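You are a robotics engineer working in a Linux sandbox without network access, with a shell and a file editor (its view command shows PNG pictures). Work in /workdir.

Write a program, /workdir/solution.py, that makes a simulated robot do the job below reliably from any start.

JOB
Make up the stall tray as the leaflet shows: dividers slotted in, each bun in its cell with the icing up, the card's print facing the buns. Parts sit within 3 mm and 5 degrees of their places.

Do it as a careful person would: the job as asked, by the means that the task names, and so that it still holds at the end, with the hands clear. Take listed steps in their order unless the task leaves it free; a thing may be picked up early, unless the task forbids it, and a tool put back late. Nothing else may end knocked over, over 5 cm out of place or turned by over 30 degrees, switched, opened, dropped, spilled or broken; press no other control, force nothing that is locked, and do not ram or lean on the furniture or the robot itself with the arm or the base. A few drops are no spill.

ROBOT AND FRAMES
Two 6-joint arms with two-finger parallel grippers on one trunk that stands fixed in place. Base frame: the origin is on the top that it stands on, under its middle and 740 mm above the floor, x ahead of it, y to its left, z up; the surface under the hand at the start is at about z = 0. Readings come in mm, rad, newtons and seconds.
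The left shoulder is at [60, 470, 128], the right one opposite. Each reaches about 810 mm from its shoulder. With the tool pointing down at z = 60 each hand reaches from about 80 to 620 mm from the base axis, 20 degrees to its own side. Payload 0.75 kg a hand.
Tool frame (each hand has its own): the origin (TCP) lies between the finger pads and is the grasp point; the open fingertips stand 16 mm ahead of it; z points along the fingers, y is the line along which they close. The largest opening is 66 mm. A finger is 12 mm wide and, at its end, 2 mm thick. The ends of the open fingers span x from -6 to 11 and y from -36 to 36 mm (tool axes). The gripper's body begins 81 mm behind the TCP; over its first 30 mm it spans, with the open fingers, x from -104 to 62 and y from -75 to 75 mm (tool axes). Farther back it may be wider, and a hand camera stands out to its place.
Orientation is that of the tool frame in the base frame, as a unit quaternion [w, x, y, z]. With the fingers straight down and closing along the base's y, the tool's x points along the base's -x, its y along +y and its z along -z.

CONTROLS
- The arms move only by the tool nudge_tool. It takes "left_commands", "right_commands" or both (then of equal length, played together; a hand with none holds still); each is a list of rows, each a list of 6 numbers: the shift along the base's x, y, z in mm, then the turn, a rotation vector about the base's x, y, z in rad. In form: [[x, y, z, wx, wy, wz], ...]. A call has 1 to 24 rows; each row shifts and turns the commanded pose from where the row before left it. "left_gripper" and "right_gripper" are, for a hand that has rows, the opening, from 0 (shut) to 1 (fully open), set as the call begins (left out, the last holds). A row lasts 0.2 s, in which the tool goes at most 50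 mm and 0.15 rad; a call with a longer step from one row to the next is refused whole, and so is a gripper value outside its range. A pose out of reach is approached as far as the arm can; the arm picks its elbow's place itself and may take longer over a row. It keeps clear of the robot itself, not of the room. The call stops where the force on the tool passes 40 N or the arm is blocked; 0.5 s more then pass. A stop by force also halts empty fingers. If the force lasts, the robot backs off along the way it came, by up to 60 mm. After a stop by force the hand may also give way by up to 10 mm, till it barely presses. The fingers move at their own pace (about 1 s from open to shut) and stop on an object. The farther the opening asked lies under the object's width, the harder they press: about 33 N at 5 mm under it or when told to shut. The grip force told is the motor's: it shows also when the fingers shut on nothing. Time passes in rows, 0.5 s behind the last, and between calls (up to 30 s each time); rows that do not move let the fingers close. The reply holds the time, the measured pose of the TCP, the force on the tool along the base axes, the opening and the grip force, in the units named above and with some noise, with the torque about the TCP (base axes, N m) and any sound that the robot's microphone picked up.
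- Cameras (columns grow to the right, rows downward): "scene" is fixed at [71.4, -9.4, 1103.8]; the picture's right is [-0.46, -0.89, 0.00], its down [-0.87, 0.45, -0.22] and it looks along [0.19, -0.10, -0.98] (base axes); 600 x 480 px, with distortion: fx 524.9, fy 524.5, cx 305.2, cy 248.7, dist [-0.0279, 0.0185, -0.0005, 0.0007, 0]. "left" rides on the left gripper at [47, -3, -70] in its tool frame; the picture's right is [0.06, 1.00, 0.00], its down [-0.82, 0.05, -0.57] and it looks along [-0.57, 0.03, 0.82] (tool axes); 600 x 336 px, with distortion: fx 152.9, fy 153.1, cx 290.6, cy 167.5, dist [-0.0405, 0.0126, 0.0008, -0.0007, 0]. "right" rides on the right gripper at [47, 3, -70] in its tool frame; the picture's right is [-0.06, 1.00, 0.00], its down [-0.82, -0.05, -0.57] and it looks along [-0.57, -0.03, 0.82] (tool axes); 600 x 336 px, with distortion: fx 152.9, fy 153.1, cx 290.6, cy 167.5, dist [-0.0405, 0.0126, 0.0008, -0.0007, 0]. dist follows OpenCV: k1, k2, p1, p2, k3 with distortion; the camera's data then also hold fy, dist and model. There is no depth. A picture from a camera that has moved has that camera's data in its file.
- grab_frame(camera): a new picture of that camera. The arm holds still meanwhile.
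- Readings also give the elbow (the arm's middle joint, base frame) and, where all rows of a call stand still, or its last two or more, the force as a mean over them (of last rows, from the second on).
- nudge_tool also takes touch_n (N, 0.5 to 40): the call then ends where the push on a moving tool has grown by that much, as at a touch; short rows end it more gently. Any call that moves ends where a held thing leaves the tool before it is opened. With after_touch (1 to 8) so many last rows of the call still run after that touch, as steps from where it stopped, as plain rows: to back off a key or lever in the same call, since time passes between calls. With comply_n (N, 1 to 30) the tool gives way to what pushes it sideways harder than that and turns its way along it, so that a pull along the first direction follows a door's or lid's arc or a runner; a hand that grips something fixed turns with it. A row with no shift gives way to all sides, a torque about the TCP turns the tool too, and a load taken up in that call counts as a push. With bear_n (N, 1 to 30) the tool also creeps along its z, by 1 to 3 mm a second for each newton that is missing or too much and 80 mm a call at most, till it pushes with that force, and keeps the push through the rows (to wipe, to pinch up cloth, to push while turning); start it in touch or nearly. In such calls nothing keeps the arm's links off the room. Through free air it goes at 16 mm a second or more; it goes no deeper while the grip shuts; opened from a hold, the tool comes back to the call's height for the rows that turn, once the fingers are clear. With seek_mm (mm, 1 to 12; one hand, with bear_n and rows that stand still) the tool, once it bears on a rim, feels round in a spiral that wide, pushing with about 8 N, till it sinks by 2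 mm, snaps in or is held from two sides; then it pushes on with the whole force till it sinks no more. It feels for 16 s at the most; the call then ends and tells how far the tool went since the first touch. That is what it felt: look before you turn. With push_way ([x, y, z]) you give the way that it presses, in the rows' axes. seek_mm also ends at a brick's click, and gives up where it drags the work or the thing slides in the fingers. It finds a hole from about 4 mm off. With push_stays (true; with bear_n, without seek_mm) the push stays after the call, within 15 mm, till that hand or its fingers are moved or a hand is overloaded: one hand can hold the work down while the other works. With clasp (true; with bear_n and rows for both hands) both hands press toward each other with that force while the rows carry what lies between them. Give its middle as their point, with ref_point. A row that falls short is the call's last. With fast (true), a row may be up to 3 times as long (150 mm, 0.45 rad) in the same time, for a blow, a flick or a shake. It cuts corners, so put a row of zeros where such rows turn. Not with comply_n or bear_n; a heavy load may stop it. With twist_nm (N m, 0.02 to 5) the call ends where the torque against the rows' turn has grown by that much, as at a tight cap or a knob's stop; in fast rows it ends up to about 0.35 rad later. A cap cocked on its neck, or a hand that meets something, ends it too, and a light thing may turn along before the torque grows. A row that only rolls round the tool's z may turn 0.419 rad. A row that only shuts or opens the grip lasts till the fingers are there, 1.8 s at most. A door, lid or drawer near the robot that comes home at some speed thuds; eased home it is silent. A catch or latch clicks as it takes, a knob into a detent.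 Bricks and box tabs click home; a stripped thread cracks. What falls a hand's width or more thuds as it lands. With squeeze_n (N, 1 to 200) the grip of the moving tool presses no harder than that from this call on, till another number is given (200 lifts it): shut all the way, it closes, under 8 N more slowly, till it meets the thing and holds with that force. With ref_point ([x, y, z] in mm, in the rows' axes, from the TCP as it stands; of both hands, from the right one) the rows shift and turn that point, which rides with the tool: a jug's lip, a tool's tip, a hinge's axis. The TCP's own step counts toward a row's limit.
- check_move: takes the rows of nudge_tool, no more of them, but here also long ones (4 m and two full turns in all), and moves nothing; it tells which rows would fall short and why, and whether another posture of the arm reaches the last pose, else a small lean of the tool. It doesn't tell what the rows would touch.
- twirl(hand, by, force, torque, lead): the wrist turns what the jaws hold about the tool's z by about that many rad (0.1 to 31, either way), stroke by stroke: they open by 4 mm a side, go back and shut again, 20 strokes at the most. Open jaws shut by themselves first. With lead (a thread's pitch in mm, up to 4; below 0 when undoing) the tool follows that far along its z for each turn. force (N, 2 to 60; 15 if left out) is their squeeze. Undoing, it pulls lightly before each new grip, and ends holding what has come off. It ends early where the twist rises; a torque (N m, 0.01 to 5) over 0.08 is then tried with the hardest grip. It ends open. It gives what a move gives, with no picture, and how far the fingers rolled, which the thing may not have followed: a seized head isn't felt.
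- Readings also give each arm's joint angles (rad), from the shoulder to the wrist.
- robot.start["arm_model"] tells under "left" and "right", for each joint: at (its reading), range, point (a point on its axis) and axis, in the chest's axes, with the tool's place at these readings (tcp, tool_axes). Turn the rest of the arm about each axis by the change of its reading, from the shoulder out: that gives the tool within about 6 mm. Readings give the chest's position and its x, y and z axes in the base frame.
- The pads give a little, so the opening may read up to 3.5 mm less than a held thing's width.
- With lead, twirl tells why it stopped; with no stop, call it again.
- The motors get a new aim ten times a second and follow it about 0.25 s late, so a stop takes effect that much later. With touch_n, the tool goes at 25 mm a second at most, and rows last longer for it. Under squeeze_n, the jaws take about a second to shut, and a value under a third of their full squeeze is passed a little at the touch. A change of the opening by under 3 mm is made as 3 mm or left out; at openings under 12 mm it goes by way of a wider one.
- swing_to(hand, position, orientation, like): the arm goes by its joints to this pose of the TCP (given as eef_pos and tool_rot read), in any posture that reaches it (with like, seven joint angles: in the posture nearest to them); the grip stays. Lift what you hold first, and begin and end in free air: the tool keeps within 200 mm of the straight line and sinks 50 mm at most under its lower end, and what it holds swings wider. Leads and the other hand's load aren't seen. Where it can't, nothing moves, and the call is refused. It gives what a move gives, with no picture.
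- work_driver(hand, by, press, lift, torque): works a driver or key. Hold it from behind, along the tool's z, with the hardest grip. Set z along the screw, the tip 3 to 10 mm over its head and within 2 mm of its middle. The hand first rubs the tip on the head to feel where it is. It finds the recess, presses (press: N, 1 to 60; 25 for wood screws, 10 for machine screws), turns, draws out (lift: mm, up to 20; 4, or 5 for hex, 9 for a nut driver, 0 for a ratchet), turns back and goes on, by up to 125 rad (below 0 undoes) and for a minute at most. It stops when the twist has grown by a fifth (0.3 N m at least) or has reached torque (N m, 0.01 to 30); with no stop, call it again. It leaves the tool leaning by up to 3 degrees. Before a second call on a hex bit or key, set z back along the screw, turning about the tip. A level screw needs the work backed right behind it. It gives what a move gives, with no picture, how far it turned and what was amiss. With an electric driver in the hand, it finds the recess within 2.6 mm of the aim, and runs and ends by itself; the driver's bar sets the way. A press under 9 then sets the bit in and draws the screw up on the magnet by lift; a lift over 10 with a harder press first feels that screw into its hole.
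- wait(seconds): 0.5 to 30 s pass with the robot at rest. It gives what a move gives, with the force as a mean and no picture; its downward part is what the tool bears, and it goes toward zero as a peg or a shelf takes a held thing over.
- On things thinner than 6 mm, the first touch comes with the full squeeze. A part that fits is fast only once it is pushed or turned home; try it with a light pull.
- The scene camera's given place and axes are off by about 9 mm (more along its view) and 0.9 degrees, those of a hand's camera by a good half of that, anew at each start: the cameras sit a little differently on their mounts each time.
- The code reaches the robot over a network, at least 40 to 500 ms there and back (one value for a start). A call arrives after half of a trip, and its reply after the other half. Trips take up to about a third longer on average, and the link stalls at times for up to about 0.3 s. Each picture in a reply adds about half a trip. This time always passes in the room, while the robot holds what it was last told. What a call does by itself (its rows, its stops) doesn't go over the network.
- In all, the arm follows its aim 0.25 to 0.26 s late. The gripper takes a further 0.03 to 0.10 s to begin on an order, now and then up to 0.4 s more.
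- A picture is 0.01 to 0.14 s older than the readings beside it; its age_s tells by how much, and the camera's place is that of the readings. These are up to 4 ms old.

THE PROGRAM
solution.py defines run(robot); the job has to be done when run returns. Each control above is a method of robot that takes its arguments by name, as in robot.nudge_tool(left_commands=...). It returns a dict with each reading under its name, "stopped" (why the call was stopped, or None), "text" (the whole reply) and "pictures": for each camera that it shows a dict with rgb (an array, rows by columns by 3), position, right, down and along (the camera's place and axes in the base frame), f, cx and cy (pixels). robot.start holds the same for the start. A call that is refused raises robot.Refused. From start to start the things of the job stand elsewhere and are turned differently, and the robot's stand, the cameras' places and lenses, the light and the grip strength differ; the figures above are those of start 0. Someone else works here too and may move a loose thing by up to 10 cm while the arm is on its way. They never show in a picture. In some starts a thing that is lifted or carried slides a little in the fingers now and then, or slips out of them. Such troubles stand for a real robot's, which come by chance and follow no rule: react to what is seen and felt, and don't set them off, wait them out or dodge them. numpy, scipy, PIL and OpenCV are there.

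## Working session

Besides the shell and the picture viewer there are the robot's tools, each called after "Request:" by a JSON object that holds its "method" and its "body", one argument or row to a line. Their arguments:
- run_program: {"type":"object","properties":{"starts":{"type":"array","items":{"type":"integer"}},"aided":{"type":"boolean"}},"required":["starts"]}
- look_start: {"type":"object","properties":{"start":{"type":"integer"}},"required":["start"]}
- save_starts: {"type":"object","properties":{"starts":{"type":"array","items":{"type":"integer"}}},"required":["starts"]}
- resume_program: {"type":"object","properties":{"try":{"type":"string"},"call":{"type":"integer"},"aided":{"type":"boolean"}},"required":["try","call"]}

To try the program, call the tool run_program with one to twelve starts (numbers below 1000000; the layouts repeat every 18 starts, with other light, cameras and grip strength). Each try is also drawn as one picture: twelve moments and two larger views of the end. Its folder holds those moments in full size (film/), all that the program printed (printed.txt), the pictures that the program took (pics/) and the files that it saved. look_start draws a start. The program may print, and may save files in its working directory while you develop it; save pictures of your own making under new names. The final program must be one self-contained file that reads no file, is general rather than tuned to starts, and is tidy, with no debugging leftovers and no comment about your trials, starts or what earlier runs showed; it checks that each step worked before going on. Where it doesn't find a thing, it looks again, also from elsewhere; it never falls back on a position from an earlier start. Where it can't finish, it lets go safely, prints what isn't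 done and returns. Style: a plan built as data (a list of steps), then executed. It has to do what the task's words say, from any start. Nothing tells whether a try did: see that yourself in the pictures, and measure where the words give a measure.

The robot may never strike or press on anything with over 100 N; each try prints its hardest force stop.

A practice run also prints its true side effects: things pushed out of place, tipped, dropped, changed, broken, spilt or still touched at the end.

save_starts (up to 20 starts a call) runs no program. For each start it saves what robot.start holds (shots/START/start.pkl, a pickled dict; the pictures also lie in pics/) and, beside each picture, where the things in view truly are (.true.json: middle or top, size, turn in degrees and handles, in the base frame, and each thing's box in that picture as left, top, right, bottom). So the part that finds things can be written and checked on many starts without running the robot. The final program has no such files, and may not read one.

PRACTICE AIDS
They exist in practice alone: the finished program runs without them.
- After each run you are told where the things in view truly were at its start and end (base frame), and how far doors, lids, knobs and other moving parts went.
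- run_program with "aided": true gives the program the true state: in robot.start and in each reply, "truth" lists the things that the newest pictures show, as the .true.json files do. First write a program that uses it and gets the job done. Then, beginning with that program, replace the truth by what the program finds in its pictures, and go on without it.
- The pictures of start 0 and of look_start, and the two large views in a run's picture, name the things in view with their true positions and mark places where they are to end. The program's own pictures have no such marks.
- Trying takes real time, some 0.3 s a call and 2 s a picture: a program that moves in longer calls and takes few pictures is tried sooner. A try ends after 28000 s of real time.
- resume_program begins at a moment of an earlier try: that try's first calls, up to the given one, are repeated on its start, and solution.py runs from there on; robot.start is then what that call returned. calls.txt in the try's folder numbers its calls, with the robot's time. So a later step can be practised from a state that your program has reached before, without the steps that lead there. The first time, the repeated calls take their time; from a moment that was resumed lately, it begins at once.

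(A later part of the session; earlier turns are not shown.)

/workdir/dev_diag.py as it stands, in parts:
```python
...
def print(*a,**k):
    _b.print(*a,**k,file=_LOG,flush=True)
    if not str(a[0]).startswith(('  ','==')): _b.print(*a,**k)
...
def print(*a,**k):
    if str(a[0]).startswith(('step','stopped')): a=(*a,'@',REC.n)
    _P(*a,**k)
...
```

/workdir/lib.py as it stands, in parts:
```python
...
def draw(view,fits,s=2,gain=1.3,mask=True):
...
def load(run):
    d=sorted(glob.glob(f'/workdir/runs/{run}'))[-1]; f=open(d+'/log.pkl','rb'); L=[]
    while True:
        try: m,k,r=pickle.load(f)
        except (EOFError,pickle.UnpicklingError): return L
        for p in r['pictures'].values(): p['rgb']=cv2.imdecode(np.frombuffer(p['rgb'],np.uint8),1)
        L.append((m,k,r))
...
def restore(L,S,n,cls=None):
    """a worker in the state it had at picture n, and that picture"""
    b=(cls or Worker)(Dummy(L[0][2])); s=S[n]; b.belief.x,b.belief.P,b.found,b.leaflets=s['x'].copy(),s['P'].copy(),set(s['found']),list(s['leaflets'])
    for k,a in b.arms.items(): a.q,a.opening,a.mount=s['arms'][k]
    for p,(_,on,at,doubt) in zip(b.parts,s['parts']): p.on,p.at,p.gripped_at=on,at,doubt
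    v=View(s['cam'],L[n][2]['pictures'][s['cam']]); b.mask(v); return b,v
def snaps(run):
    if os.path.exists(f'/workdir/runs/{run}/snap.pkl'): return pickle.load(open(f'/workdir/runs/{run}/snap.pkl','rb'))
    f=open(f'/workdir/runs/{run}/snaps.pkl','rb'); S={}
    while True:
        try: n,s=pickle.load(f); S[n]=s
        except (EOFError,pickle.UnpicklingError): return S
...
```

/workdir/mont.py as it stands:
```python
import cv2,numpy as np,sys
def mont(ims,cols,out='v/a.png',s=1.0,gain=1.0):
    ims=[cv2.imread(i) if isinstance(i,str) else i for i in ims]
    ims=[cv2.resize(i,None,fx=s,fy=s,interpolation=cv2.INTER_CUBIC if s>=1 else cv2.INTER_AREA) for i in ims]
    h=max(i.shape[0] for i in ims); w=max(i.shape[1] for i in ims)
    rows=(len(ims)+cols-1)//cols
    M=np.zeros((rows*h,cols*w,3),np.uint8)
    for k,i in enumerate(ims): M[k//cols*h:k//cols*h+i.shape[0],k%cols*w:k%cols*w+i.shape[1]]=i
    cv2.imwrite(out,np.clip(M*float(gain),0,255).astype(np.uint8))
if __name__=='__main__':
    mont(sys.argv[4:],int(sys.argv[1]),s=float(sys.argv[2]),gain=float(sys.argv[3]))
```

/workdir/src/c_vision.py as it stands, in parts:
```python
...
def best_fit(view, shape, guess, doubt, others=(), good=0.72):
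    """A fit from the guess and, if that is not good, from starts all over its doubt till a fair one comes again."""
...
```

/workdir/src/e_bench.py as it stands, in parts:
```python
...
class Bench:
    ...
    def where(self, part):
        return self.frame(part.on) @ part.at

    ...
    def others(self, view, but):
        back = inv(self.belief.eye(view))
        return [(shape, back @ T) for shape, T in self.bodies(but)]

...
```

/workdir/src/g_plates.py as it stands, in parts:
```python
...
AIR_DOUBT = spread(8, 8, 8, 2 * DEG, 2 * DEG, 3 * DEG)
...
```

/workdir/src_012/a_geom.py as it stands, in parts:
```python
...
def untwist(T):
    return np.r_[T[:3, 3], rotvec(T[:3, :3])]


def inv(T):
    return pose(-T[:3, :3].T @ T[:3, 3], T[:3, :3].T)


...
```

```bash
cd /workdir && cat src/h_buns.py; cat dev_diag.py devlog.py lib.py calls.py
```

```text
# ---------------------------------------------------------------- buns

BUN_SQUEEZE, BUN_OPENING = 4.0, 64.0
BUN_HOLD = np.array([3.0, 0.0, 7.0])
BUN_GRIPS = [(2 * abs(lean), tool_pose((0, 0, 0), 0, lean) @ pose(-BUN_HOLD))
             for lean in np.array([0, 10, 20, 30, 40, -10, -20]) * DEG]
HOVER = 58.0


class BunHandler(PlateHandler):
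    """Takes the buns from the table to their cells."""

    def best_turn(self, arm, G, spot, part):
        """The least strain of a grip on a bun whose middle is at the spot, and the bun's turn that goes with it."""
        turns = [flat(*spot, yaw_of(self.frame("tray")) + turn) for turn in np.arange(0, 360, 15) * DEG]
        return min(((self.strain(arm, T @ G, BUN_OPENING - 2, [part], HOVER), T) for T in turns),
                   key=lambda option: option[0])

    def best_carry(self, arm, part, start, goal):
        """The cost, the hand, the grip and the bun's poses at both ends, to carry it between two spots."""
        best = (np.inf, arm, None, None, None)
        for cost, G in BUN_GRIPS if start is not None else [(0, inv(part.at))]:
            if cost + 1 < best[0]:
                setting, there = self.best_turn(arm, G, goal, part)
                taking, here = self.best_turn(arm, G, start, part) if start is not None and setting < np.inf else (0, None)
                best = min(best, (cost + taking + setting, arm, G, here, there), key=lambda option: option[0])
        return best

    def free_spots(self, but):
        """Spots on the bare table with room round them, those first that both arms reach best."""
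        spots = np.array(list(itertools.product(range(110, 480, 15), range(-400, 401, 15), [Dome.HALF_HEIGHT])))
        room = np.minimum(self.clearance(spots, [*but, *self.arms], floor=False), self.leeway(spots))
        far = np.max([np.linalg.norm(spots - arm.shoulder, axis=1) for arm in self.arms.values()], axis=0)
        order, chosen = np.argsort(far - 3 * np.minimum(room, 70)), []
        for spot in spots[order[room[order] > 42]]:
            if all(np.linalg.norm(spot - other) > 50 for other in chosen):
                chosen.append(spot)
        return chosen[:8]

    def grip_spot(self, part):
        """Where the fingers go round a bun: at its middle, or at the middle of the cell that it lies in."""
        middle = self.where(part)[:3, 3]
        cells = apply(self.frame("tray"), [cell(column, row)[:3, 3] for column in range(4) for row in (BACK, FRONT)])
        return next((spot for spot in cells if part.on == "tray" and np.linalg.norm(spot - middle) < 9), middle)

    def plan_bun(self, part, goal):
        """The next carry: to the cell, or else to a spot from which the other hand gets it there. Tells which."""
        start = None if part.on in self.arms else self.grip_spot(part)
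        arms = [self.arms[part.on]] if part.on in self.arms else self.arms.values()
        options = [(*self.best_carry(arm, part, start, goal), True) for arm in arms]
        for spot in self.free_spots([part]):
            if min(option[0] for option in options) < 7:
                break
            for arm in arms:
                cost, *carry = self.best_carry(arm, part, start, spot)
                if cost < np.inf:
                    options.append((cost + 2 + self.best_carry(self.other(arm), part, spot, goal)[0], *carry, False))
        cost, *plan = min(options, key=lambda option: option[0])
        if cost == np.inf:
            raise Trouble(f"no grip takes the {part.name} to its cell")
        return plan

    def spot_bun(self, view, part, near, doubt):
        """The pose of a bun that is close to the pose near, or None where the picture does not show it there.

        Buns differ in size, so the outline tells the distance only roughly."""
        eye, doubt = self.belief.eye(view), spread(*doubt)
        shape = part.shape.squeezed(self.arms[part.on].opening) if part.on in self.arms else part.shape
        others = self.others(view, [part]) if part.on == "table" else None
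        fit = best_fit(view, shape, inv(eye) @ near, spread(2, 2, 1, 0.001, 0.001, 0.001), others, good=0.55)
        if fit.score < 0.4 or fit.count < 25 or not shape.iced(view, fit.T):
            return None
        miss, ray = untwist(inv(near) @ eye @ fit.T)[:3], inv(fit.T)[:3, 3]
        return near @ pose(doubt @ np.linalg.solve(doubt + 0.1 * np.eye(3) + np.outer(ray, ray) * 0.02 ** 2, miss))

    def track_bun(self, view, part):
        T = self.spot_bun(view, part, self.where(part), (1.5, 0.5, 1)) if holds(self.arms[part.on], part) else None
        if T is None:
            raise Trouble(f"the {part.name} is not seen in the fingers")
        part.at = inv(self.frame(part.on)) @ T

    def find_bun(self, view, part, turn):
        """Brings the place of a bun on the table or in the tray up to date, and gives its pose with that turn."""
        carrier = self.see_tray(view) if part.on == "tray" else np.eye(4)
        near = pose(apply(carrier, part.at[:3, 3]), turn)
        T = self.spot_bun(view, part, near, (4, 4, 0.3 if part.on == "tray" else 1))
        if T is None:
            part.on = "lost"
            raise Trouble(f"the {part.name} is not where it was")
        part.at = inv(carrier) @ T
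        return T

    def take_bun(self, arm, part, G, aim):
        self.park(self.other(arm))
        self.travel(arm, raised(aim @ G, HOVER), FULL_OPENING if part.on == "table" else BUN_OPENING)
        for height in (32, 0):
            view, before = self.look(arm.side), aim
            if height:
                self.find_buns(view)
            T = self.find_bun(view, part, aim[:3, :3])
            aim = moved(T, self.grip_spot(part) - self.where(part)[:3, 3])
            room = self.room(arm, [self.belief.joints(arm, aim @ G)], BUN_OPENING - 4, (), [part])[0]
            if np.linalg.norm(gap(aim, before)[:2]) > 25 or room < -3:
                raise Trouble(f"the {part.name} or its neighbour has been moved")
            self.glide(arm, raised(aim @ G, height), STEADY if height else GENTLE)
        arm.set_opening(0, squeeze_n=BUN_SQUEEZE)
        if not holds(arm, part):
            arm.set_opening(BUN_OPENING)
            raise Trouble(f"the fingers did not shut on the {part.name}")
        at = inv(self.frame(arm.side)) @ T
        part.on, part.at = arm.side, moved(at, -EY * at[1, 3])
        self.rise(arm, 45)
        self.track_bun(self.look(arm.side), part)

    def release_bun(self, arm, part, carrier, at):
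        arm.set_opening(BUN_OPENING)
        part.on, part.at = carrier, at
        self.rise(arm, 38, GENTLE)

    def set_down(self, arm, part, T):
        self.travel(arm, raised(T, 45) @ inv(part.at))
        self.track_bun(self.look(arm.side), part)
        self.glide(arm, T @ inv(part.at), GENTLE)
        self.release_bun(arm, part, "table", T)

    def set_in_cell(self, arm, part, place):
        """Lowers the bun into the middle of its cell by sight and lets go."""
        self.travel(arm, raised(self.frame("tray") @ place, HOVER) @ inv(part.at))
        for height, slack in ((12, (3, 4)), (1.5, (0.8, 1.5)), (1.5, (0.8, 1.5))):
            view = self.look(arm.side)
            self.track_bun(view, part)
            self.settle(arm, raised(self.see_tray(view) @ place, height) @ inv(part.at), part.at[:3, 3], slack)
        self.release_bun(arm, part, "tray", place)
        self.find_bun(self.look(arm.side), part, self.where(part)[:3, :3])

    def fill(self, part, place):
        """The whole step for a bun. It is set in anew while it is off the middle of its cell."""
        for slack in (1.8, 1.8, 1.8, 2.1, 2.4, 2.7):
            arm, G, here, there, direct = self.plan_bun(part, (self.frame("tray") @ place)[:3, 3])
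            turn = rot(EZ * (yaw_of(there) - yaw_of(self.frame("tray"))))
            if here is not None:
                self.take_bun(arm, part, G, here)
            if direct:
                self.set_in_cell(arm, part, pose(place[:3, 3], turn))
            else:
                self.set_down(arm, part, there)
            if direct and np.linalg.norm(gap(part.at, place)[:2]) < slack:
                return
        raise Trouble(f"the {part.name} does not get to the middle of its cell")


# ======== dev diagnostics (truth is only printed, never used)
def _things():
    t=getattr(REC,'truth',None)
    if isinstance(t,dict): t=t.get('things',t)
    return t or []
def _true_tray():
    for t in _things():
        if 'tray' in t['name']: return flat(*t['centre'][:2],0,t['yaw']*DEG)@flat(0,-8)
def _true_rel(name,near):
    Tt=_true_tray()
    c=[(apply(inv(Tt),t['centre']),t) for t in _things() if name in t['name'] and 'stand' not in t['name']] if Tt is not None else []
    return min(c,key=lambda c:np.linalg.norm(c[0]-near)) if c else (None,None)
def _mid(part): return part.shape.bounds.mean(0)
def _wrap(cls,name,after):
    f=getattr(cls,name)
    def g(self,*a,**k):
        r=f(self,*a,**k); after(self,r,*a,**k); return r
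    setattr(cls,name,g)
def _seen(self,tray,view):
    for part in self.on(view.camera):
        T=inv(tray)@self.where(part); p=apply(T,_mid(part)); q,t=_true_rel(part.name,p)
        print('     %d seen %s'%(REC.n,p),'tilt %.1f'%np.degrees(np.arccos(T[2,2])),'' if q is None else 'true-seen %s tilt %s'%((q-p).round(1),t.get('tilt')),getattr(part,'_d',np.zeros(0)).round(1))
_wrap(PlateHandler,'see_tray',_seen)
_sw=PlateHandler.sway
def _sway(s,arm,part,goal,stage,size):
    a=s.stance(part,goal); _sw(s,arm,part,goal,stage,size); print('    ',REC.n,'stage',STAGES.index(stage),a.round(1),'->',s.stance(part,goal).round(1))
PlateHandler.sway=_sway
_wrap(PlateHandler,'track',lambda s,r,view,part,doubt:setattr(part,'_d',untwist(inv(part._at0)@part.at)[[0,2,4]]*[1,1,57]))
_wrap(PlateHandler,'pinch',lambda s,r,arm,part,T:setattr(part,'_at0',part.at))
_wrap(Mover,'settle',lambda s,r,arm,T,p,slack:print('    ',REC.n,'settle',(apply(s.frame(arm.side),p)-apply(T,p)).round(1)) if slack[0]<1 else 0)
import sys as _sys, pickle as _pk
_SNAP=open('snaps.pkl','wb')
def _snap(s,v,camera):
    _pk.dump((REC.n,dict(x=s.belief.x,P=s.belief.P,found=s.found,leaflets=s.leaflets,arms={k:(a.q,a.opening,a.mount) for k,a in s.arms.items()},
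        parts=[(p.name,p.on,p.at,p.gripped_at) for p in s.parts],cam=camera,caller=_sys._getframe(2).f_code.co_name,truth=_things())),_SNAP); _SNAP.flush()
_wrap(Bench,'look',_snap)
def _spot(s,T,view,part,near,doubt):
    if T is None: print('    ',REC.n,'spot',part.name,None); return
    d=untwist(inv(near)@T)*[1,1,1,57,57,57]
    if part.on in s.arms: return
    print('    ',REC.n,'spot',part.name,part.on,d if isinstance(part.shape,Solid) else gap(T,near)[:3])
_wrap(PlateHandler,'spot_plate',_spot); _wrap(BunHandler,'spot_bun',_spot)
def _chk(s,r,arm,part,place):
    q,t=_true_rel(part.name,place[:3,3]); print('    ',REC.n,'check',gap(part.at,place)[:3],'true',None if q is None else q-place[:3,3])
_wrap(BunHandler,'set_in_cell',_chk)
_wrap(BunHandler,'take_bun',lambda s,r,arm,part,G,T:print('    ',REC.n,'took',arm.side,'open',arm.opening,'at',part.at[:3,3],'F',REC.last[arm.side+'_gripper_force']))
_wrap(PlateHandler,'take_plate',lambda s,r,arm,part,G:print('    ',REC.n,'took',arm.side,'open',arm.opening,'slip',untwist(G@part.at)*[1,1,1,57,57,57]))
_wrap(Worker,'choose',lambda s,r,n:print('== step',n+1,r.name,r.on,'t',REC.t,'call',REC.n))
_wrap(Mover,'get_bearings',lambda s,r:print('lost after survey',[p.name for p in s.on('lost')],'leaflets',len(s.leaflets),'card yaw',round(yaw_of(s.parts[1].at),1)))
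def _judge(s,r):
    REC.grab_frame(camera='scene'); o=[]; ok=True
    for _,name,place in PLAN:
        m=apply(place,(LONG if 'long' in name else SHORT if 'short' in name else CARD).bounds.mean(0)) if 'bun' not in name else place[:3,3]
        q,t=_true_rel(name,m)
        if q is None: o.append(name[:2]+'?'); continue
        e=np.linalg.norm(q-m); ok&=e<3 and t.get('tilt',0)<5; o.append('%s%.1f'%(name[:2],e)+('/%s'%t['tilt'] if t.get('tilt') else ''))
    print('JUDGE',ok,*o)
_wrap(Worker,'finish',_judge)
import builtins as _b
_LOG=open('diag.txt','w')
def print(*a,**k):
    _b.print(*a,**k,file=_LOG,flush=True)
    if not str(a[0]).startswith(('  ','==')): _b.print(*a,**k)
_P=print
def print(*a,**k):
    if str(a[0]).startswith(('step','stopped')): a=(*a,'@',REC.n)
    _P(*a,**k)
def _desc(G): return '%s%+d/%+d'%('+' if G[0,0]<0 else '-',apply(G,TIP)[0],round(np.degrees(np.arcsin(G[2,0]))*-1))
_wrap(PlateHandler,'plan_plate',lambda s,r,part,seats:print('    ',REC.n,'plan',r[0].side,_desc(r[1]),r[5] and _desc(r[5][0]),r[2].side,_desc(r[3])))
_wrap(PlateHandler,'regrip',lambda s,r,arm,part,G:print('    ',REC.n,'regrip',arm.side,'at',s.where(part)[:2,3],'open',arm.opening,'slip',untwist(G@part.at)*[1,1,1,57,57,57]))
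_wrap(PlateHandler,'stand_up',lambda s,r,arm,part,T:print('    ',REC.n,'stood',gap(part.at,T)*[1,1,1,57,57,57],'tip z',apply(s.frame(arm.side),TIP)[2]))


# ======== dev logging
import pickle as _pickle, time as _time, traceback as _tb
np.set_printoptions(precision=2, suppress=True, linewidth=190)
class _Rec:
    def __init__(s, robot):
        s.r = robot; s.start = robot.start; s.Refused = robot.Refused; s.log = []; s.n = 0; s.t = 0; s.last = robot.start
        s.f = open('log.pkl', 'wb'); s.put('start', {}, robot.start)
    def put(s, m, k, r):
        r = dict(r); r['pictures'] = {c: dict(p, rgb=cv2.imencode('.png', p['rgb'])[1].tobytes()) for c, p in r.get('pictures', {}).items()}
        _pickle.dump((m, k, r), s.f); s.f.flush()
    def __getattr__(s, m):
        def call(**k):
            r = getattr(s.r, m)(**k); s.n += 1; s.t = r.get('time', s.t); s.put(m, k, r)
            if 'time' in r: s.last = r
            if 'truth' in r: s.truth = r['truth']
            if r.get('stopped') or 'sound' in r.get('text', '') or 'heard' in r.get('text', ''):
                print('  !! call', s.n, r.get('stopped'), [l for l in r['text'].split('\n') if not l.startswith(('left_', 'right_', 'chest', 'time'))])
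            return r
        return call
_run = run
REC = None
def run(robot):
    global REC
    REC = _Rec(robot); t = _time.time()
    try: _run(REC)
    finally: print('calls', REC.n, 'robot time', REC.t, 'real', round(_time.time() - t), 'cpu', round(_time.process_time()))
import os; os.environ["OMP_NUM_THREADS"]=os.environ["OPENBLAS_NUM_THREADS"]="1"
import glob,pickle,json,time,sys
for f in sorted(glob.glob('/workdir/src/*.py')): exec(compile(open(f).read(),f,'exec'))
from mont import mont
np.set_printoptions(precision=2,suppress=True,linewidth=190)
def start(i): return pickle.load(open(f'/workdir/shots/{i}/start.pkl','rb'))
def truth(i): return json.load(open(f'/workdir/shots/{i}/pics/000_scene.true.json'))['things']
class Dummy:
    def __init__(s,st): s.start=st
def draw(view,fits,s=2,gain=1.3,mask=True):
    im=np.clip(view.image[...,::-1]*gain,0,255)
    if mask: im[view.free==0]=im[view.free==0]*.7+[50,0,0]
    im=cv2.resize(im.astype(np.uint8),None,fx=s,fy=s,interpolation=cv2.INTER_CUBIC)
    for f in fits:
        if len(f.points)==0: continue
        uv=(view.project(apply(f.T,f.points))+.5)*s-.5
        for p,w in zip(uv,f.found): cv2.circle(im,(int(p[0]*8),int(p[1]*8)),6,(0,int(255*w),int(255*(1-w))),-1,cv2.LINE_AA,3)
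    return im
def load(run):
    d=sorted(glob.glob(f'/workdir/runs/{run}'))[-1]; f=open(d+'/log.pkl','rb'); L=[]
    while True:
        try: m,k,r=pickle.load(f)
        except (EOFError,pickle.UnpicklingError): return L
        for p in r['pictures'].values(): p['rgb']=cv2.imdecode(np.frombuffer(p['rgb'],np.uint8),1)
        L.append((m,k,r))
class Replay:
    def __init__(s,L): s.L=L; s.start=L[0][2]; s.i=0; s.Refused=type('Refused',(Exception,),{})
    def __getattr__(s,m):
        def call(**k):
            s.i+=1
            if s.i>=len(s.L): raise SystemExit('log ended')
            if s.L[s.i][0]!=m: raise SystemExit(f'diverged at {s.i}: {m} vs {s.L[s.i][0]}')
            return s.L[s.i][2]
        return call
def views(L,b):
    """steps through a log, keeping the bench's arms up"""
    for n,(m,k,r) in enumerate(L):
        if 'time' in r:
            for a in b.arms.values(): a.read(r)
        if m=='grab_frame':
            b.robot=type('R',(),{'grab_frame':staticmethod(lambda camera:r)}); yield n,b.look(k['camera'])
def restore(L,S,n,cls=None):
    """a worker in the state it had at picture n, and that picture"""
    b=(cls or Worker)(Dummy(L[0][2])); s=S[n]; b.belief.x,b.belief.P,b.found,b.leaflets=s['x'].copy(),s['P'].copy(),set(s['found']),list(s['leaflets'])
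    for k,a in b.arms.items(): a.q,a.opening,a.mount=s['arms'][k]
    for p,(_,on,at,doubt) in zip(b.parts,s['parts']): p.on,p.at,p.gripped_at=on,at,doubt
    v=View(s['cam'],L[n][2]['pictures'][s['cam']]); b.mask(v); return b,v
def snaps(run):
    if os.path.exists(f'/workdir/runs/{run}/snap.pkl'): return pickle.load(open(f'/workdir/runs/{run}/snap.pkl','rb'))
    f=open(f'/workdir/runs/{run}/snaps.pkl','rb'); S={}
    while True:
        try: n,s=pickle.load(f); S[n]=s
        except (EOFError,pickle.UnpicklingError): return S
cv2.setNumThreads(1)
def bunset(f):
    C=pickle.load(open(f,'rb'))
    for c in C:
        v=View(c['cam'],dict(c['pic'],rgb=cv2.imdecode(c['pic']['rgb'],1))); v.free=np.unpackbits(c['free']).reshape(v.free.shape); c['v']=v
        c['others']=[(globals()[s],T) for s,T in c['others']]
    return C
"""calls.py RUN a b [thing]: calls with tool readings and the truth of a thing"""
from lib import *
L=load(sys.argv[1])
for n in range(int(sys.argv[2]),int(sys.argv[3])+1):
    m,k,r=L[n]; side=next((s for s in ('left','right') if s+'_commands' in k),k.get('hand',k.get('camera')))
    o=[n,m[:5],side,{a:(len(b) if 'comm' in a else round(b,2)) for a,b in k.items() if 'comm' in a or 'grip' in a or 'squ' in a}]
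    if side+'_eef_pos' in r: o+=[r[side+'_eef_pos'],'open',r[side+'_opening'],'F',r[side+'_wrist_force'],'t',r['time']]
    t=r.get('truth'); t=t.get('things',t) if isinstance(t,dict) else t
    if len(sys.argv)>4: o+=[(x['centre'],x['yaw'],x.get('tilt')) for x in t or [] if sys.argv[4] in x['name'] and (len(sys.argv)<6 or abs(x['centre'][2]-17)>1)]
    print(*o)
```

```bash
cd /workdir && ls runs | tail -12; cat show.py; echo; cat runs/013_start14/diag.txt | cut -c1-200 | head -120
```

```text
012_start5
012_start6
012_start7
012_start9
013_start1
013_start14
013_start2
013_start3
013_start6
013_start7
013_start8
013_start9
"""show.py run:n,n [u0 u1 v0 v1 scale cols]: pictures with the kit drawn as believed just before"""
from lib import *
ims=[]; A=[a for a in sys.argv[1:] if ':' in a]; o=[int(a) for a in sys.argv[1:] if ':' not in a] or [0,600,0,336,1,2]
for a in A:
    run,ns=a.split(':'); L=load(run); S=snaps(run)
    for n in map(int,ns.split(',')):
        b,v=restore(L,S,n); s=o[4]; im=draw(v,[],s,1.4,False); back=inv(b.belief.eye(v))
        B=[(sh,back@T) for sh,T in b.bodies()]
        for k,(sh,T) in enumerate(B):
            if T[2,3]<0 or (isinstance(sh,Dome) and T[2,3]<40): continue
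            P=sh.outline(v,T,B[:k]+B[k+1:])[0]
            for p in (v.project(apply(T,P))+.5)*s-.5: cv2.circle(im,(int(p[0]*8),int(p[1]*8)),4 if s<3 else 7,(255,255,0),-1,cv2.LINE_AA,3)
        im=im[s*o[2]:s*o[3],s*o[0]:s*o[1]].copy(); cv2.putText(im,str(n),(3,15),0,.5,(0,255,255)); ims.append(im)
mont(ims,o[5])

lost after survey [] leaflets 1 card yaw 0.0
== step 1 long divider stand t 31.8 call 11
     11 plan left ++40/-10 None left ++40/-10
     13 spot long divider stand [-0.86  0.08 -0.08  0.17  0.01 -0.01]
     15 spot long divider stand [ 1.42  0.05 -0.23  0.03  0.01 -0.  ]
     19 took left open 4.1 slip [-0.95  0.34 -0.93  0.54 -0.31 -0.04]
     22 seen [ -0.62  -0.54 144.39] tilt 0.2 true-seen [ 0.5  0.5 -0.4] tilt 0 [ 0.7  0.8 -0. ]
     24 seen [ 1.7  -0.34 68.41] tilt 2.4 true-seen [ 0.1 -0.7 -0.4] tilt 2 [0.7 0.9 0.1]
     26 seen [ 0.67 -0.84 46.54] tilt 2.6 true-seen [ 0.2 -0.2 -0.5] tilt 2 [0.7 0.7 0.2]
     30 settle [-0.1  0.4 -1.2]
     31 stage 0 [-1.8  0.   0.7 24.8 37.8] -> [-2.7  0.8  0.2 12.8 28.8]
     32 seen [ 1.98 -0.49 38.4 ] tilt 2.8 true-seen [ 0.9 -0.6 -1.4] tilt 2 [0.8 1.5 0.1]
     34 stage 1 [-2.5 -0.2  1.2 14.2 28.6] -> [ 2.7  1.3  0.9 15.4 17. ]
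     35 seen [ 0.02  0.6  34.16] tilt 0.7 true-seen [ 0.8 -0.6 -1.2] tilt 0 [0.8 2.  0.5]
     37 stage 1 [-0.2 -0.9 -0.4 15.3 19.1] -> [ 1.8 -0.2  0.  11.9 13.7]
     38 seen [-0.61  0.65 28.71] tilt 0.1 true-seen [ 0.5 -0.6 -0.7] tilt 0 [0.7 1.  0.1]
     39 stage 2 [ 0.6 -0.9 -0.4 11.8 11.6] -> [-2.5 -1.6 -2.3 -1.4  2.4]
     40 seen [-0.02  0.07 16.7 ] tilt 0.4 true-seen [-0.1 -0.1  0.3] tilt 1 [ 0.6 -0.1 -1. ]
     44 spot long divider lost [ 0.56  0.11  1.12 -0.21 -0.05  0.  ]
== step 2 short divider stand t 105.2 call 44
     44 plan left +-30/+10 None left +-30/+10
     46 spot short divider stand [-1.96  0.03  0.09  0.12 -0.02  0.05]
     48 spot short divider stand [-1.62  0.06  0.03  0.29 -0.   -0.01]
     52 took left open 4.1 slip [ 3.27 -0.1   1.17  0.12  0.59 -0.07]
     55 seen [-69.4    2.38 132.92] tilt 0.2 true-seen [ 0.3 -1.2 -0.9] tilt 1 [3.4 0.3 0.5]
     57 seen [-72.06   2.24  62.92] tilt 5.5 true-seen [-0.1  0.  -0.9] tilt 6 [3.3 0.6 0.4]
     59 seen [-71.68   1.26  52.84] tilt 5.4 true-seen [-0.4 -0.  -0.8] tilt 6 [3.3 0.6 0.4]
     59 settle [0.1 0.2 2.9]
     60 stage 0 [-2.3  0.2 -0.9 28.9 42.9] -> [-3.4 -0.4  0.1 17.9 33.3]
     61 seen [-71.75   2.31  41.34] tilt 6.7 true-seen [-0.4 -0.  -0.3] tilt 6 [ 3.5 -0.4 -0.3]
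     63 stage 1 [-3.6 -0.6 -0.  15.8 33. ] -> [ 1.1  0.4  0.4 14.5 18.3]
     64 seen [-72.33  -0.39  34.14] tilt 0.6 true-seen [ 0.2 -0.3 -1.1] tilt 1 [3.6 0.5 0.5]
     65 stage 2 [ 0.3  0.3  0.3 16.4 17.8] -> [-0.3 -0.9 -0.8  1.   1.5]
     66 seen [-71.32   0.09  17.75] tilt 0.1 true-seen [-0.8  0.2 -0.8] tilt 0 [3.2 0.2 0.7]
     70 spot short divider lost [ 0.14 -0.06  1.64 -0.02  0.13 -0.03]
== step 3 short divider stand t 163.3 call 70
     70 plan left +-30/+10 None left +-30/+10
     72 spot short divider stand [-1.88  0.02 -0.    0.   -0.    0.08]
     74 spot short divider stand [-1.26 -0.06  0.03 -0.06  0.    0.05]
     78 took left open 4.1 slip [ 3.3  -0.37 -0.98  0.19  0.4  -0.31]
     81 seen [-2.23 -0.48 61.31] tilt 0.8 true-seen [ 0.1 -0.5 -0.3] tilt 0 [3.6 0.6 0.4]
     83 seen [ 0.03  1.35 48.09] tilt 5.5 true-seen [-0.1 -0.3 -0.1] tilt 6 [3.5 0.4 0.1]
     83 settle [ 0.2  0.  -2. ]
     84 stage 0 [-2.4  0.  -0.1 24.  38.2] -> [-2.2 -0.4 -0.1 12.2 26.6]
     85 seen [-0.49  1.   36.4 ] tilt 5.2 true-seen [ 0.3 -1.  -0.4] tilt 6 [4.  0.6 0.5]
     87 stage 1 [-2.   0.4  0.7 12.7 26.2] -> [-0.  -1.  -1.1 16.  19.2]
     88 seen [ 0.77 -0.16 34.53] tilt 1.3 true-seen [-0.9 -0.8 -0.5] tilt 2 [3.9 0.6 0.4]
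     90 stage 1 [-0.1 -0.7 -0.9 15.8 19.3] -> [ 1.7 -0.6 -0.6 18.6 21.8]
     91 seen [ 0.83  0.3  36.1 ] tilt 1.7 true-seen [ 0.  -1.3  0.9] tilt 2 [ 4.5 -0.1 -0.1]
     93 stage 1 [-0.6 -0.8 -1.  16.9 21.3] -> [ 1.   0.3  0.8 16.2 19.9]
     94 seen [ 0.43  0.72 34.9 ] tilt 1.3 true-seen [-0.6 -1.7  0.1] tilt 1 [ 4.5 -0.1 -0.1]
step 3: the short divider does not go into its slots @ 94
== step 3 short divider left t 243.1 call 98
     98 plan left +-30/+10 None left +-30/+10
     104 stood [ 6.7  -2.09  0.    0.    0.   -0.07] tip z 9.426377573041993
     108 regrip left at [359.95 451.98] open 4.1 slip [-2.55 -0.07 -1.03  0.14 -0.22  0.14]
     111 seen [ 1.39 -1.51 66.67] tilt 1.0 true-seen [ 0.4 -0.5  0.3] tilt 1 [-1.6  0.   0.3]
     113 seen [ 0.01  0.81 44.87] tilt 5.2 true-seen [-0.2 -0.8  0.1] tilt 5 [-1.4 -0.2  0.3]
     116 settle [ 0.  -0.7  0.8]
     117 stage 0 [-2.2 -0.7 -0.7 26.8 40.9] -> [-2.9  0.1 -0.3 13.4 27.8]
     118 seen [-0.09  2.02 37.14] tilt 6.0 true-seen [-0.  -1.   0.9] tilt 6 [-1.  -0.5 -0.1]
     120 stage 1 [-3.2  0.3 -0.2 12.5 27.9] -> [ 1.3  1.6  1.7 15.1 18. ]
     121 seen [ 0.63  0.54 33.69] tilt 1.4 true-seen [-0.8 -0.5  0.3] tilt 1 [-0.7 -0.5 -0.2]
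     122 stage 2 [-0.8 -0.5 -0.7 14.9 18.5] -> [-0.1 -0.3 -0.1  0.3  0.7]
     123 seen [ 0.69  2.54 18.06] tilt 0.3 true-seen [-0.8 -1.5 -0.1] tilt 1 [ 0.2  0.3 -0.4]
     127 spot short divider lost [ 0.27 -0.11  1.58  0.02  0.41 -0.14]
== step 4 short divider stand t 323.4 call 127
     127 plan left ++30/+0 --60/-30 right -+30/+10
     129 spot short divider stand [ 0.26  0.03 -0.    0.16 -0.    0.05]
     131 spot short divider stand [-0.02 -0.02 -0.03  0.01 -0.    0.12]
     135 took left open 4.1 slip [-0.64  0.01 -0.27 -0.02  0.14 -0.1 ]
     142 spot short divider None
step 4: the short divider is not where it was @ 142
== step 4 short divider left t 380.2 call 148
     148 plan left ++30/+0 --60/-30 right -+30/+10
     154 stood [5.89 0.83 0.   0.   0.   0.02] tip z 8.930835181643477
     158 regrip left at [323.12 456.46] open 4.1 slip [-0.5  -0.09  0.22  0.03 -0.13 -0.03]
     165 spot short divider None
step 4: the short divider is not where it was @ 165
== step 4 short divider left t 446.1 call 171
     171 plan left ++30/+0 --60/-30 right -+30/+10
     177 stood [4.87 0.18 0.   0.   0.   0.09] tip z 7.158654527222936
     181 regrip left at [323.88 455.14] open 4.1 slip [ 1.64 -0.11 -0.48  0.03 -0.13  0.06]
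     188 spot short divider None
step 4: the short divider is not where it was @ 188
== step 4 short divider left t 511.0 call 194
     194 plan left ++30/+0 --60/-30 right -+30/+10
     200 stood [ 5.47  0.46  0.    0.    0.   -0.18] tip z 8.035899731235212
     204 regrip left at [323.01 455.36] open 4.1 slip [ 0.33 -0.1   0.71  0.03 -0.02  0.03]
     211 spot short divider None
step 4: the short divider is not where it was @ 211
== step 4 short divider left t 576.1 call 217
     217 plan left ++30/+0 --60/-30 right -+30/+10
     223 stood [5.52 1.04 0.   0.   0.   0.03] tip z 7.410041002959268
     227 regrip left at [324.7  458.45] open 4.1 slip [ 1.11 -0.12 -0.24  0.04 -0.48  0.12]
     234 spot short divider None
step 4: the short divider is not where it was @ 234
== step 4 short divider left t 641.2 call 240
     240 plan left ++30/+0 --60/-30 right -+30/+10
     246 stood [ 5.88 -0.33  0.    0.    0.    0.05] tip z 7.762521462346072
     250 regrip left at [323.53 455.75] open 4.1 slip [-1.9  -0.15 -0.69  0.05 -0.13  0.08]
     257 spot short divider None
step 4: the short divider is not where it was @ 257
== step 4 short divider left t 706.8 call 263
     263 plan left ++30/+0 --60/-30 right -+30/+10
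     269 stood [ 5.17  0.06  0.    0.    0.   -0.04] tip z 8.459796321159935
     273 regrip left at [321.8  456.03] open 4.1 slip [ 0.16 -0.1   1.36  0.04 -0.47 -0.03]
     280 spot short divider None
step 4: the short divider is not where it was @ 280
== step 4 short divider left t 772.5 call 286
     286 plan left ++30/+0 --60/-30 right -+30/+10
     292 stood [ 5.03 -0.14  0.    0.    0.   -0.26] tip z 6.268034909114256
     296 regrip left at [323.77 453.87] open 4.1 slip [-1.27 -0.01 -0.99 -0.02 -0.13 -0.1 ]
     303 spot short divider None
step 4: the short divider is not where it was @ 303
stopped: step 4 did not work @ 303
JUDGE False lo1.0 sh0.3 sh1.3 sh71.1 ca326.7 st387.6 va275.9 pa277.1 ch360.0 pa238.9 ch355.3 st231.9 va160.0
not done: short divider (step 4), card (step 5), strawberry bun (step 6), vanilla bun (step 7), pandan bun (step 8), chocolate bun (step 9), pandan bun (step 10), chocolate bun (step 11), strawberry b
calls 309 robot time 837.7 real 875 cpu 93
```

```bash
cd /workdir && tail -40 runs/013_start8/diag.txt | cut -c1-200
```

```text
     262 spot pandan bun table [-0.03  0.02 -0.  ]
     264 spot pandan bun table [0.26 0.12 0.02]
     268 took right open 48.4 at [ 2.98 -0.04  7.48] F 3.5
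     270 seen [35.84 33.55 84.94] tilt 0.9 true-seen [0.7 1.1 0.1] tilt 1 []
     272 seen [37.73 34.58 35.91] tilt 0.8 true-seen [-0.2  0.1  0.1] tilt 1 []
     275 settle [ 0.7 -0.2  0.3]
     276 seen [36.96 35.03 27.  ] tilt 0.1 true-seen [ 0.6  0.6 -0. ] tilt 0 []
     277 settle [-0.1 -0.2  0.6]
     280 spot pandan bun tray [-1.42 -1.27  0.03]
     280 check [ 1.29 -1.41  0.02] true [ 1.54 -1.34 -0.  ]
     282 spot pandan bun tray [0.04 0.24 0.02]
     284 spot pandan bun tray [-0.01 -0.32  0.03]
     288 took right open 46.8 at [ 4.05 -0.03  6.94] F 4.0
     290 seen [36.43 34.98 84.25] tilt 0.5 true-seen [ 1.1  1.7 -0.3] tilt 0 []
     292 seen [35.9  34.43 36.63] tilt 0.6 true-seen [0.6 0.2 0.4] tilt 1 []
     294 settle [ 0.4  0.6 -1.4]
     295 seen [35.92 35.08 25.34] tilt 0.1 true-seen [ 0.6  0.6 -0.3] tilt 0 []
     300 settle [0.2 0.  0.4]
     303 spot pandan bun tray [-0.65 -0.65  0.03]
     303 check [ 0.66 -0.64  0.03] true [ 1.52 -0.34 -0.  ]
== step 9 chocolate bun table t 762.6 call 303
step 9: no grip takes the chocolate bun to its cell @ 303
== step 9 chocolate bun table t 782.3 call 307
step 9: no grip takes the chocolate bun to its cell @ 307
== step 9 chocolate bun table t 798.5 call 310
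step 9: no grip takes the chocolate bun to its cell @ 310
== step 9 chocolate bun table t 814.6 call 313
step 9: no grip takes the chocolate bun to its cell @ 313
== step 9 chocolate bun table t 831.8 call 316
step 9: no grip takes the chocolate bun to its cell @ 316
== step 9 chocolate bun table t 849.2 call 319
step 9: no grip takes the chocolate bun to its cell @ 319
== step 9 chocolate bun table t 866.1 call 322
step 9: no grip takes the chocolate bun to its cell @ 322
== step 9 chocolate bun table t 881.5 call 325
step 9: no grip takes the chocolate bun to its cell @ 325
stopped: step 9 did not work @ 325
JUDGE False lo1.0 sh0.8 sh1.0 sh1.2 ca1.8 st0.5 va1.6 pa1.6 ch216.0 pa162.2 ch163.9 st160.6 va159.8
not done: chocolate bun (step 9), pandan bun (step 10), chocolate bun (step 11), strawberry bun (step 12), vanilla bun (step 13)
calls 328 robot time 897.0 real 941 cpu 160
```

```bash
cd /workdir && python show.py 013_start14:142,165 0 600 0 336 2 1 && python calls.py 013_start14 136 143 short 1
```

```text
136 nudge left {'left_commands': 11} [300.8, 332.8, 141.7] open 4.1 F [2.0, -0.5, -1.3] t 343.4 ([268.0, 338.0, 128.0], 0.0, 0)
137 nudge left {'left_commands': 15} [266.6, 19.3, 143.5] open 4.1 F [1.4, -3.3, 0.5] t 347.1 ([255.0, -2.0, 129.0], 59.0, 1)
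138 nudge left {'left_commands': 10} [266.8, 19.7, 84.9] open 4.1 F [-0.9, -1.4, -1.1] t 349.8 ([255.0, -2.0, 71.0], 60.0, 0)
139 grab_ left {} ([255.0, -2.0, 71.0], 60.0, 0)
140 nudge right {'right_commands': 19, 'right_gripper': 0.36} [284.0, -265.2, 257.9] open 23.7 F [0.1, -0.4, 3.0] t 355.0 ([255.0, -2.0, 71.0], 60.0, 0)
141 nudge right {'right_commands': 18, 'right_gripper': 0.36} [180.3, -38.7, 140.3] open 23.7 F [1.3, 1.6, 1.0] t 359.2 ([255.0, -2.0, 71.0], 60.0, 0)
142 grab_ right {} ([255.0, -2.0, 71.0], 60.0, 0)
143 nudge left {'left_commands': 18} [267.2, 20.0, 138.9] open 4.1 F [-3.3, 7.9, -5.6] t 364.6 ([255.0, -2.0, 125.0], 60.0, 0)
```

View /workdir/v/a.png

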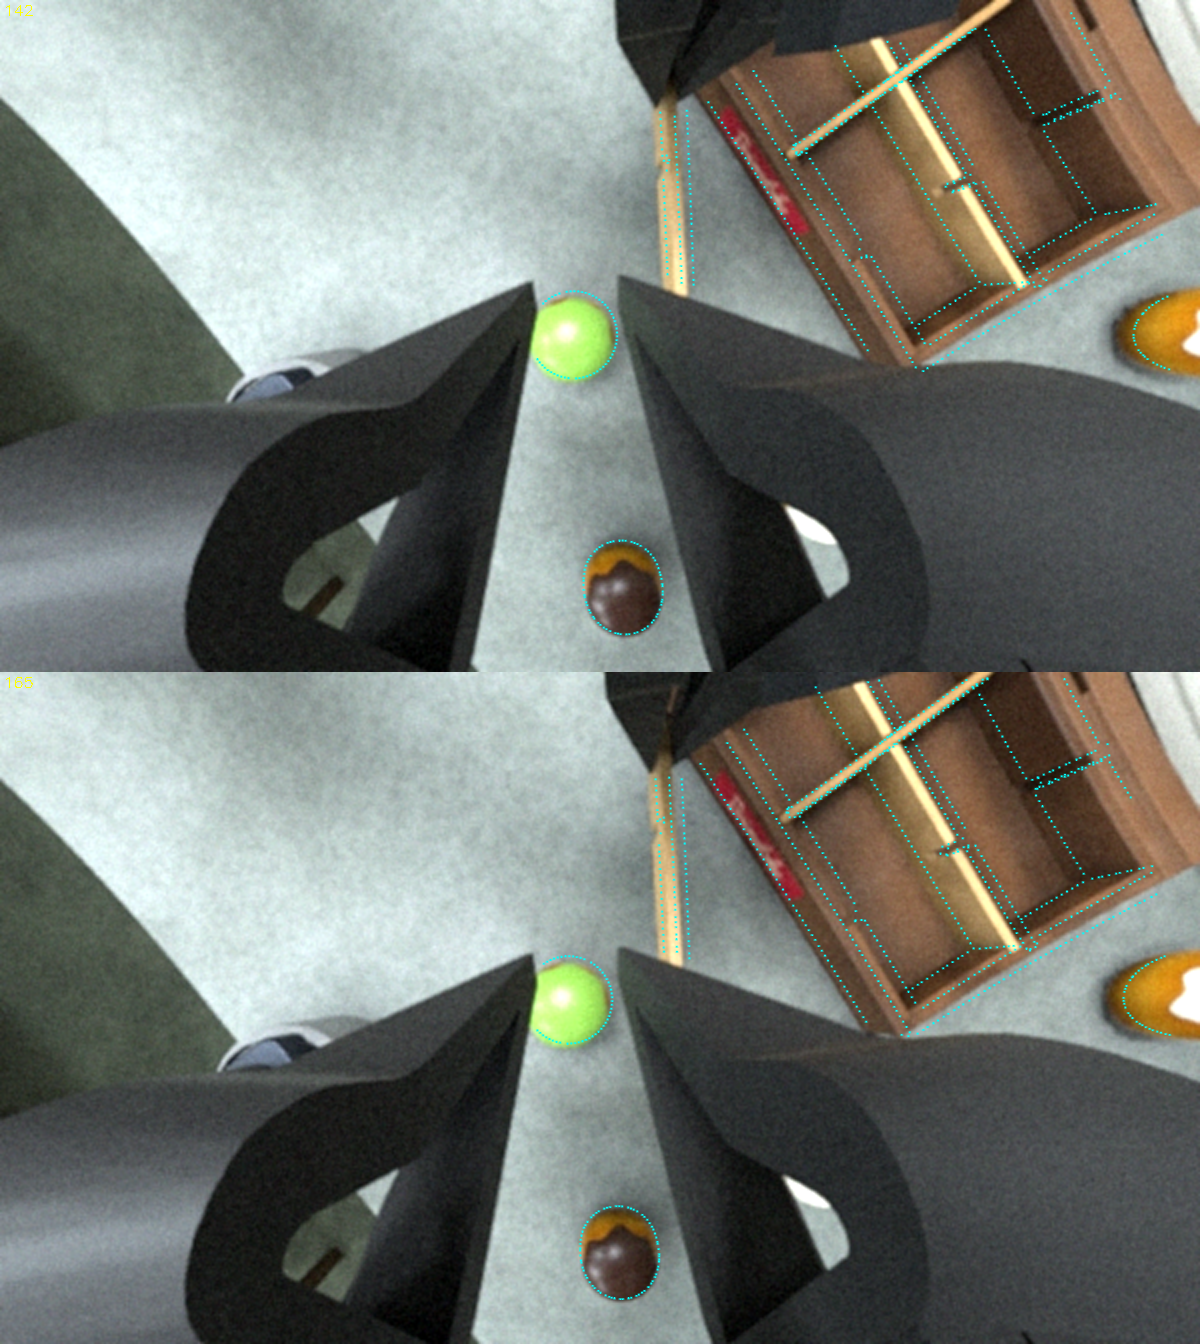

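```bash
cd /workdir && cat > t51.py <<'E'
from lib import *
ims=[]
for a in sys.argv[1:]:
    run,ns=a.split(':'); L=load(run); S=snaps(run)
    for n in map(int,ns.split(',')):
        b,v=restore(L,S,n); part=[p for p in b.parts if p.on in b.arms][0]
        eye=b.belief.eye(v); fit=best_fit(v,part.shape,inv(eye)@b.where(part),AIR_DOUBT,b.others(v,[part]))
        print(n,fit.score,fit.count,untwist(inv(b.where(part))@eye@fit.T)*[1,1,1,57,57,57]); ims.append(draw(v,[fit],1))
mont(ims,2)
E
python t51.py 013_start14:142,165; grep -n "plan .* [-+][-+][0-9]*/[-+0-9]* [-+]" runs/01[23]*/diag.txt | head -20; cat t49.py t18.py | head -70
```

```text
142 0.31430055450192523 87 [-8.16  2.5  -0.9  -2.4   0.44  0.86]
165 0.36769831194835584 90 [  0.15  -4.47  -6.83 -14.9    0.92   0.  ]
runs/013_start14/diag.txt:68:     127 plan left ++30/+0 --60/-30 right -+30/+10
runs/013_start14/diag.txt:75:     148 plan left ++30/+0 --60/-30 right -+30/+10
runs/013_start14/diag.txt:81:     171 plan left ++30/+0 --60/-30 right -+30/+10
runs/013_start14/diag.txt:87:     194 plan left ++30/+0 --60/-30 right -+30/+10
runs/013_start14/diag.txt:93:     217 plan left ++30/+0 --60/-30 right -+30/+10
runs/013_start14/diag.txt:99:     240 plan left ++30/+0 --60/-30 right -+30/+10
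runs/013_start14/diag.txt:105:     263 plan left ++30/+0 --60/-30 right -+30/+10
runs/013_start14/diag.txt:111:     286 plan left ++30/+0 --60/-30 right -+30/+10
runs/013_start6/diag.txt:3:     11 plan left ++40/+0 +-95/+30 right ++40/+0
runs/013_start8/diag.txt:57:     104 plan left ++30/+0 --60/-30 right -+30/+10
runs/013_start9/diag.txt:50:     91 plan left ++30/+0 --60/-30 right -+30/+10
from t18 import *
for i in map(int,sys.argv[1:]):
    b=setup(i,Worker); o=[]; t=time.time()
    for n,(act,name,seat) in enumerate(PLAN[:5]):
        part=b.choose(n); w=''
        try:
            g,G,s,H,seat,M=b.plan_plate(part,[seat] if part.shape is CARD else[seat,seat@flat(0,0,0,np.pi)])
            w=g.side[0]+desc(G)+('' if M is None else '>'+s.side[0]+desc(M[0]))+('' if H is G and M is None else '~'+desc(H))
            part.on,part.at=s.side,inv(H if M is None and H is G else G if M is None else M[0]); q=s.q; s.q=b.belief.joints(s,raised(b.frame('tray')@seat@H,80))
            T=b.standing_place(s,part,[inv(part.at),H]); w+='@%d,%d'%tuple(T[:2,3]); s.q=q
        except Trouble as e: w+=' NONE'
        o.append(w); part.on,part.at='tray',seat
    print(i,'%.0fs'%(time.time()-t),'  '.join(o),flush=True)
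from lib import *
def setup(i,cls):
    b=cls(Dummy(start(i))); th={t['name']:t for t in truth(i)}; tr=th['wooden stall tray']; l=th['long divider']
    b.belief.put('tray',flat(*tr['centre'][:2],0,tr['yaw']*DEG)@flat(0,-8)); b.belief.put('stand',flat(*l['centre'][:2],0,l['yaw']*DEG)@flat(0,-60)); b.found={'tray','stand'}
    lf=th.get('leaflet'); foot={6:(556,-165),9:(500,-72),10:(523,-235)}.get(i) or (lf['centre'][0]-96,lf['centre'][1])
    b.leaflets=[flat(*foot)@LEAFLET_LEAN]
    for t in truth(i):
        if t['name'] in BUNS:
            p=next(p for p in b.on('lost') if p.name==t['name']); p.on,p.at='table',flat(*t['centre'])
    for a in b.arms.values(): a.q=a.inverse(b.aside(a))
    b.to_clutter=np.full(b.charted.shape,200.)
    return b
def desc(G): return '%s%+d/%+d'%('+' if G[0,0]<0 else '-',apply(G,TIP)[0],round(np.degrees(np.arcsin(G[2,0]))*-1))
if __name__=='__main__':
  for i in map(int,sys.argv[1:]):
    b=setup(i,Worker); o=[]; t=time.time()
    for n,(act,name,seat) in enumerate(PLAN):
        part=b.choose(n)
        try:
          if act=='slot_in':
            g,G,s,H,seat,M=b.plan_plate(part,[seat] if part.shape is CARD else[seat,seat@flat(0,0,0,np.pi)])
            o.append(g.side[0]+desc(G)+('' if M is None else '>'+s.side[0]+desc(H)))
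          else:
            w=''
            for k in range(3):
                arm,G,here,there,direct=b.plan_bun(part,(b.frame('tray')@seat)[:3,3]); w+=arm.side[0]+desc(G).split('/')[1]+':%.1f,%.1f'%(b.strain(arm,here@G,62,[part],HOVER),b.strain(arm,there@G,62,[part],HOVER))
                if direct: break
                part.at=there; w+='@%d,%d>'%tuple(there[:2,3])
            o.append(w)
        except Trouble as e: o.append('NONE')
        part.on,part.at='tray',seat
    print(i,'%.0fs'%(time.time()-t),'  '.join(o),flush=True)
```

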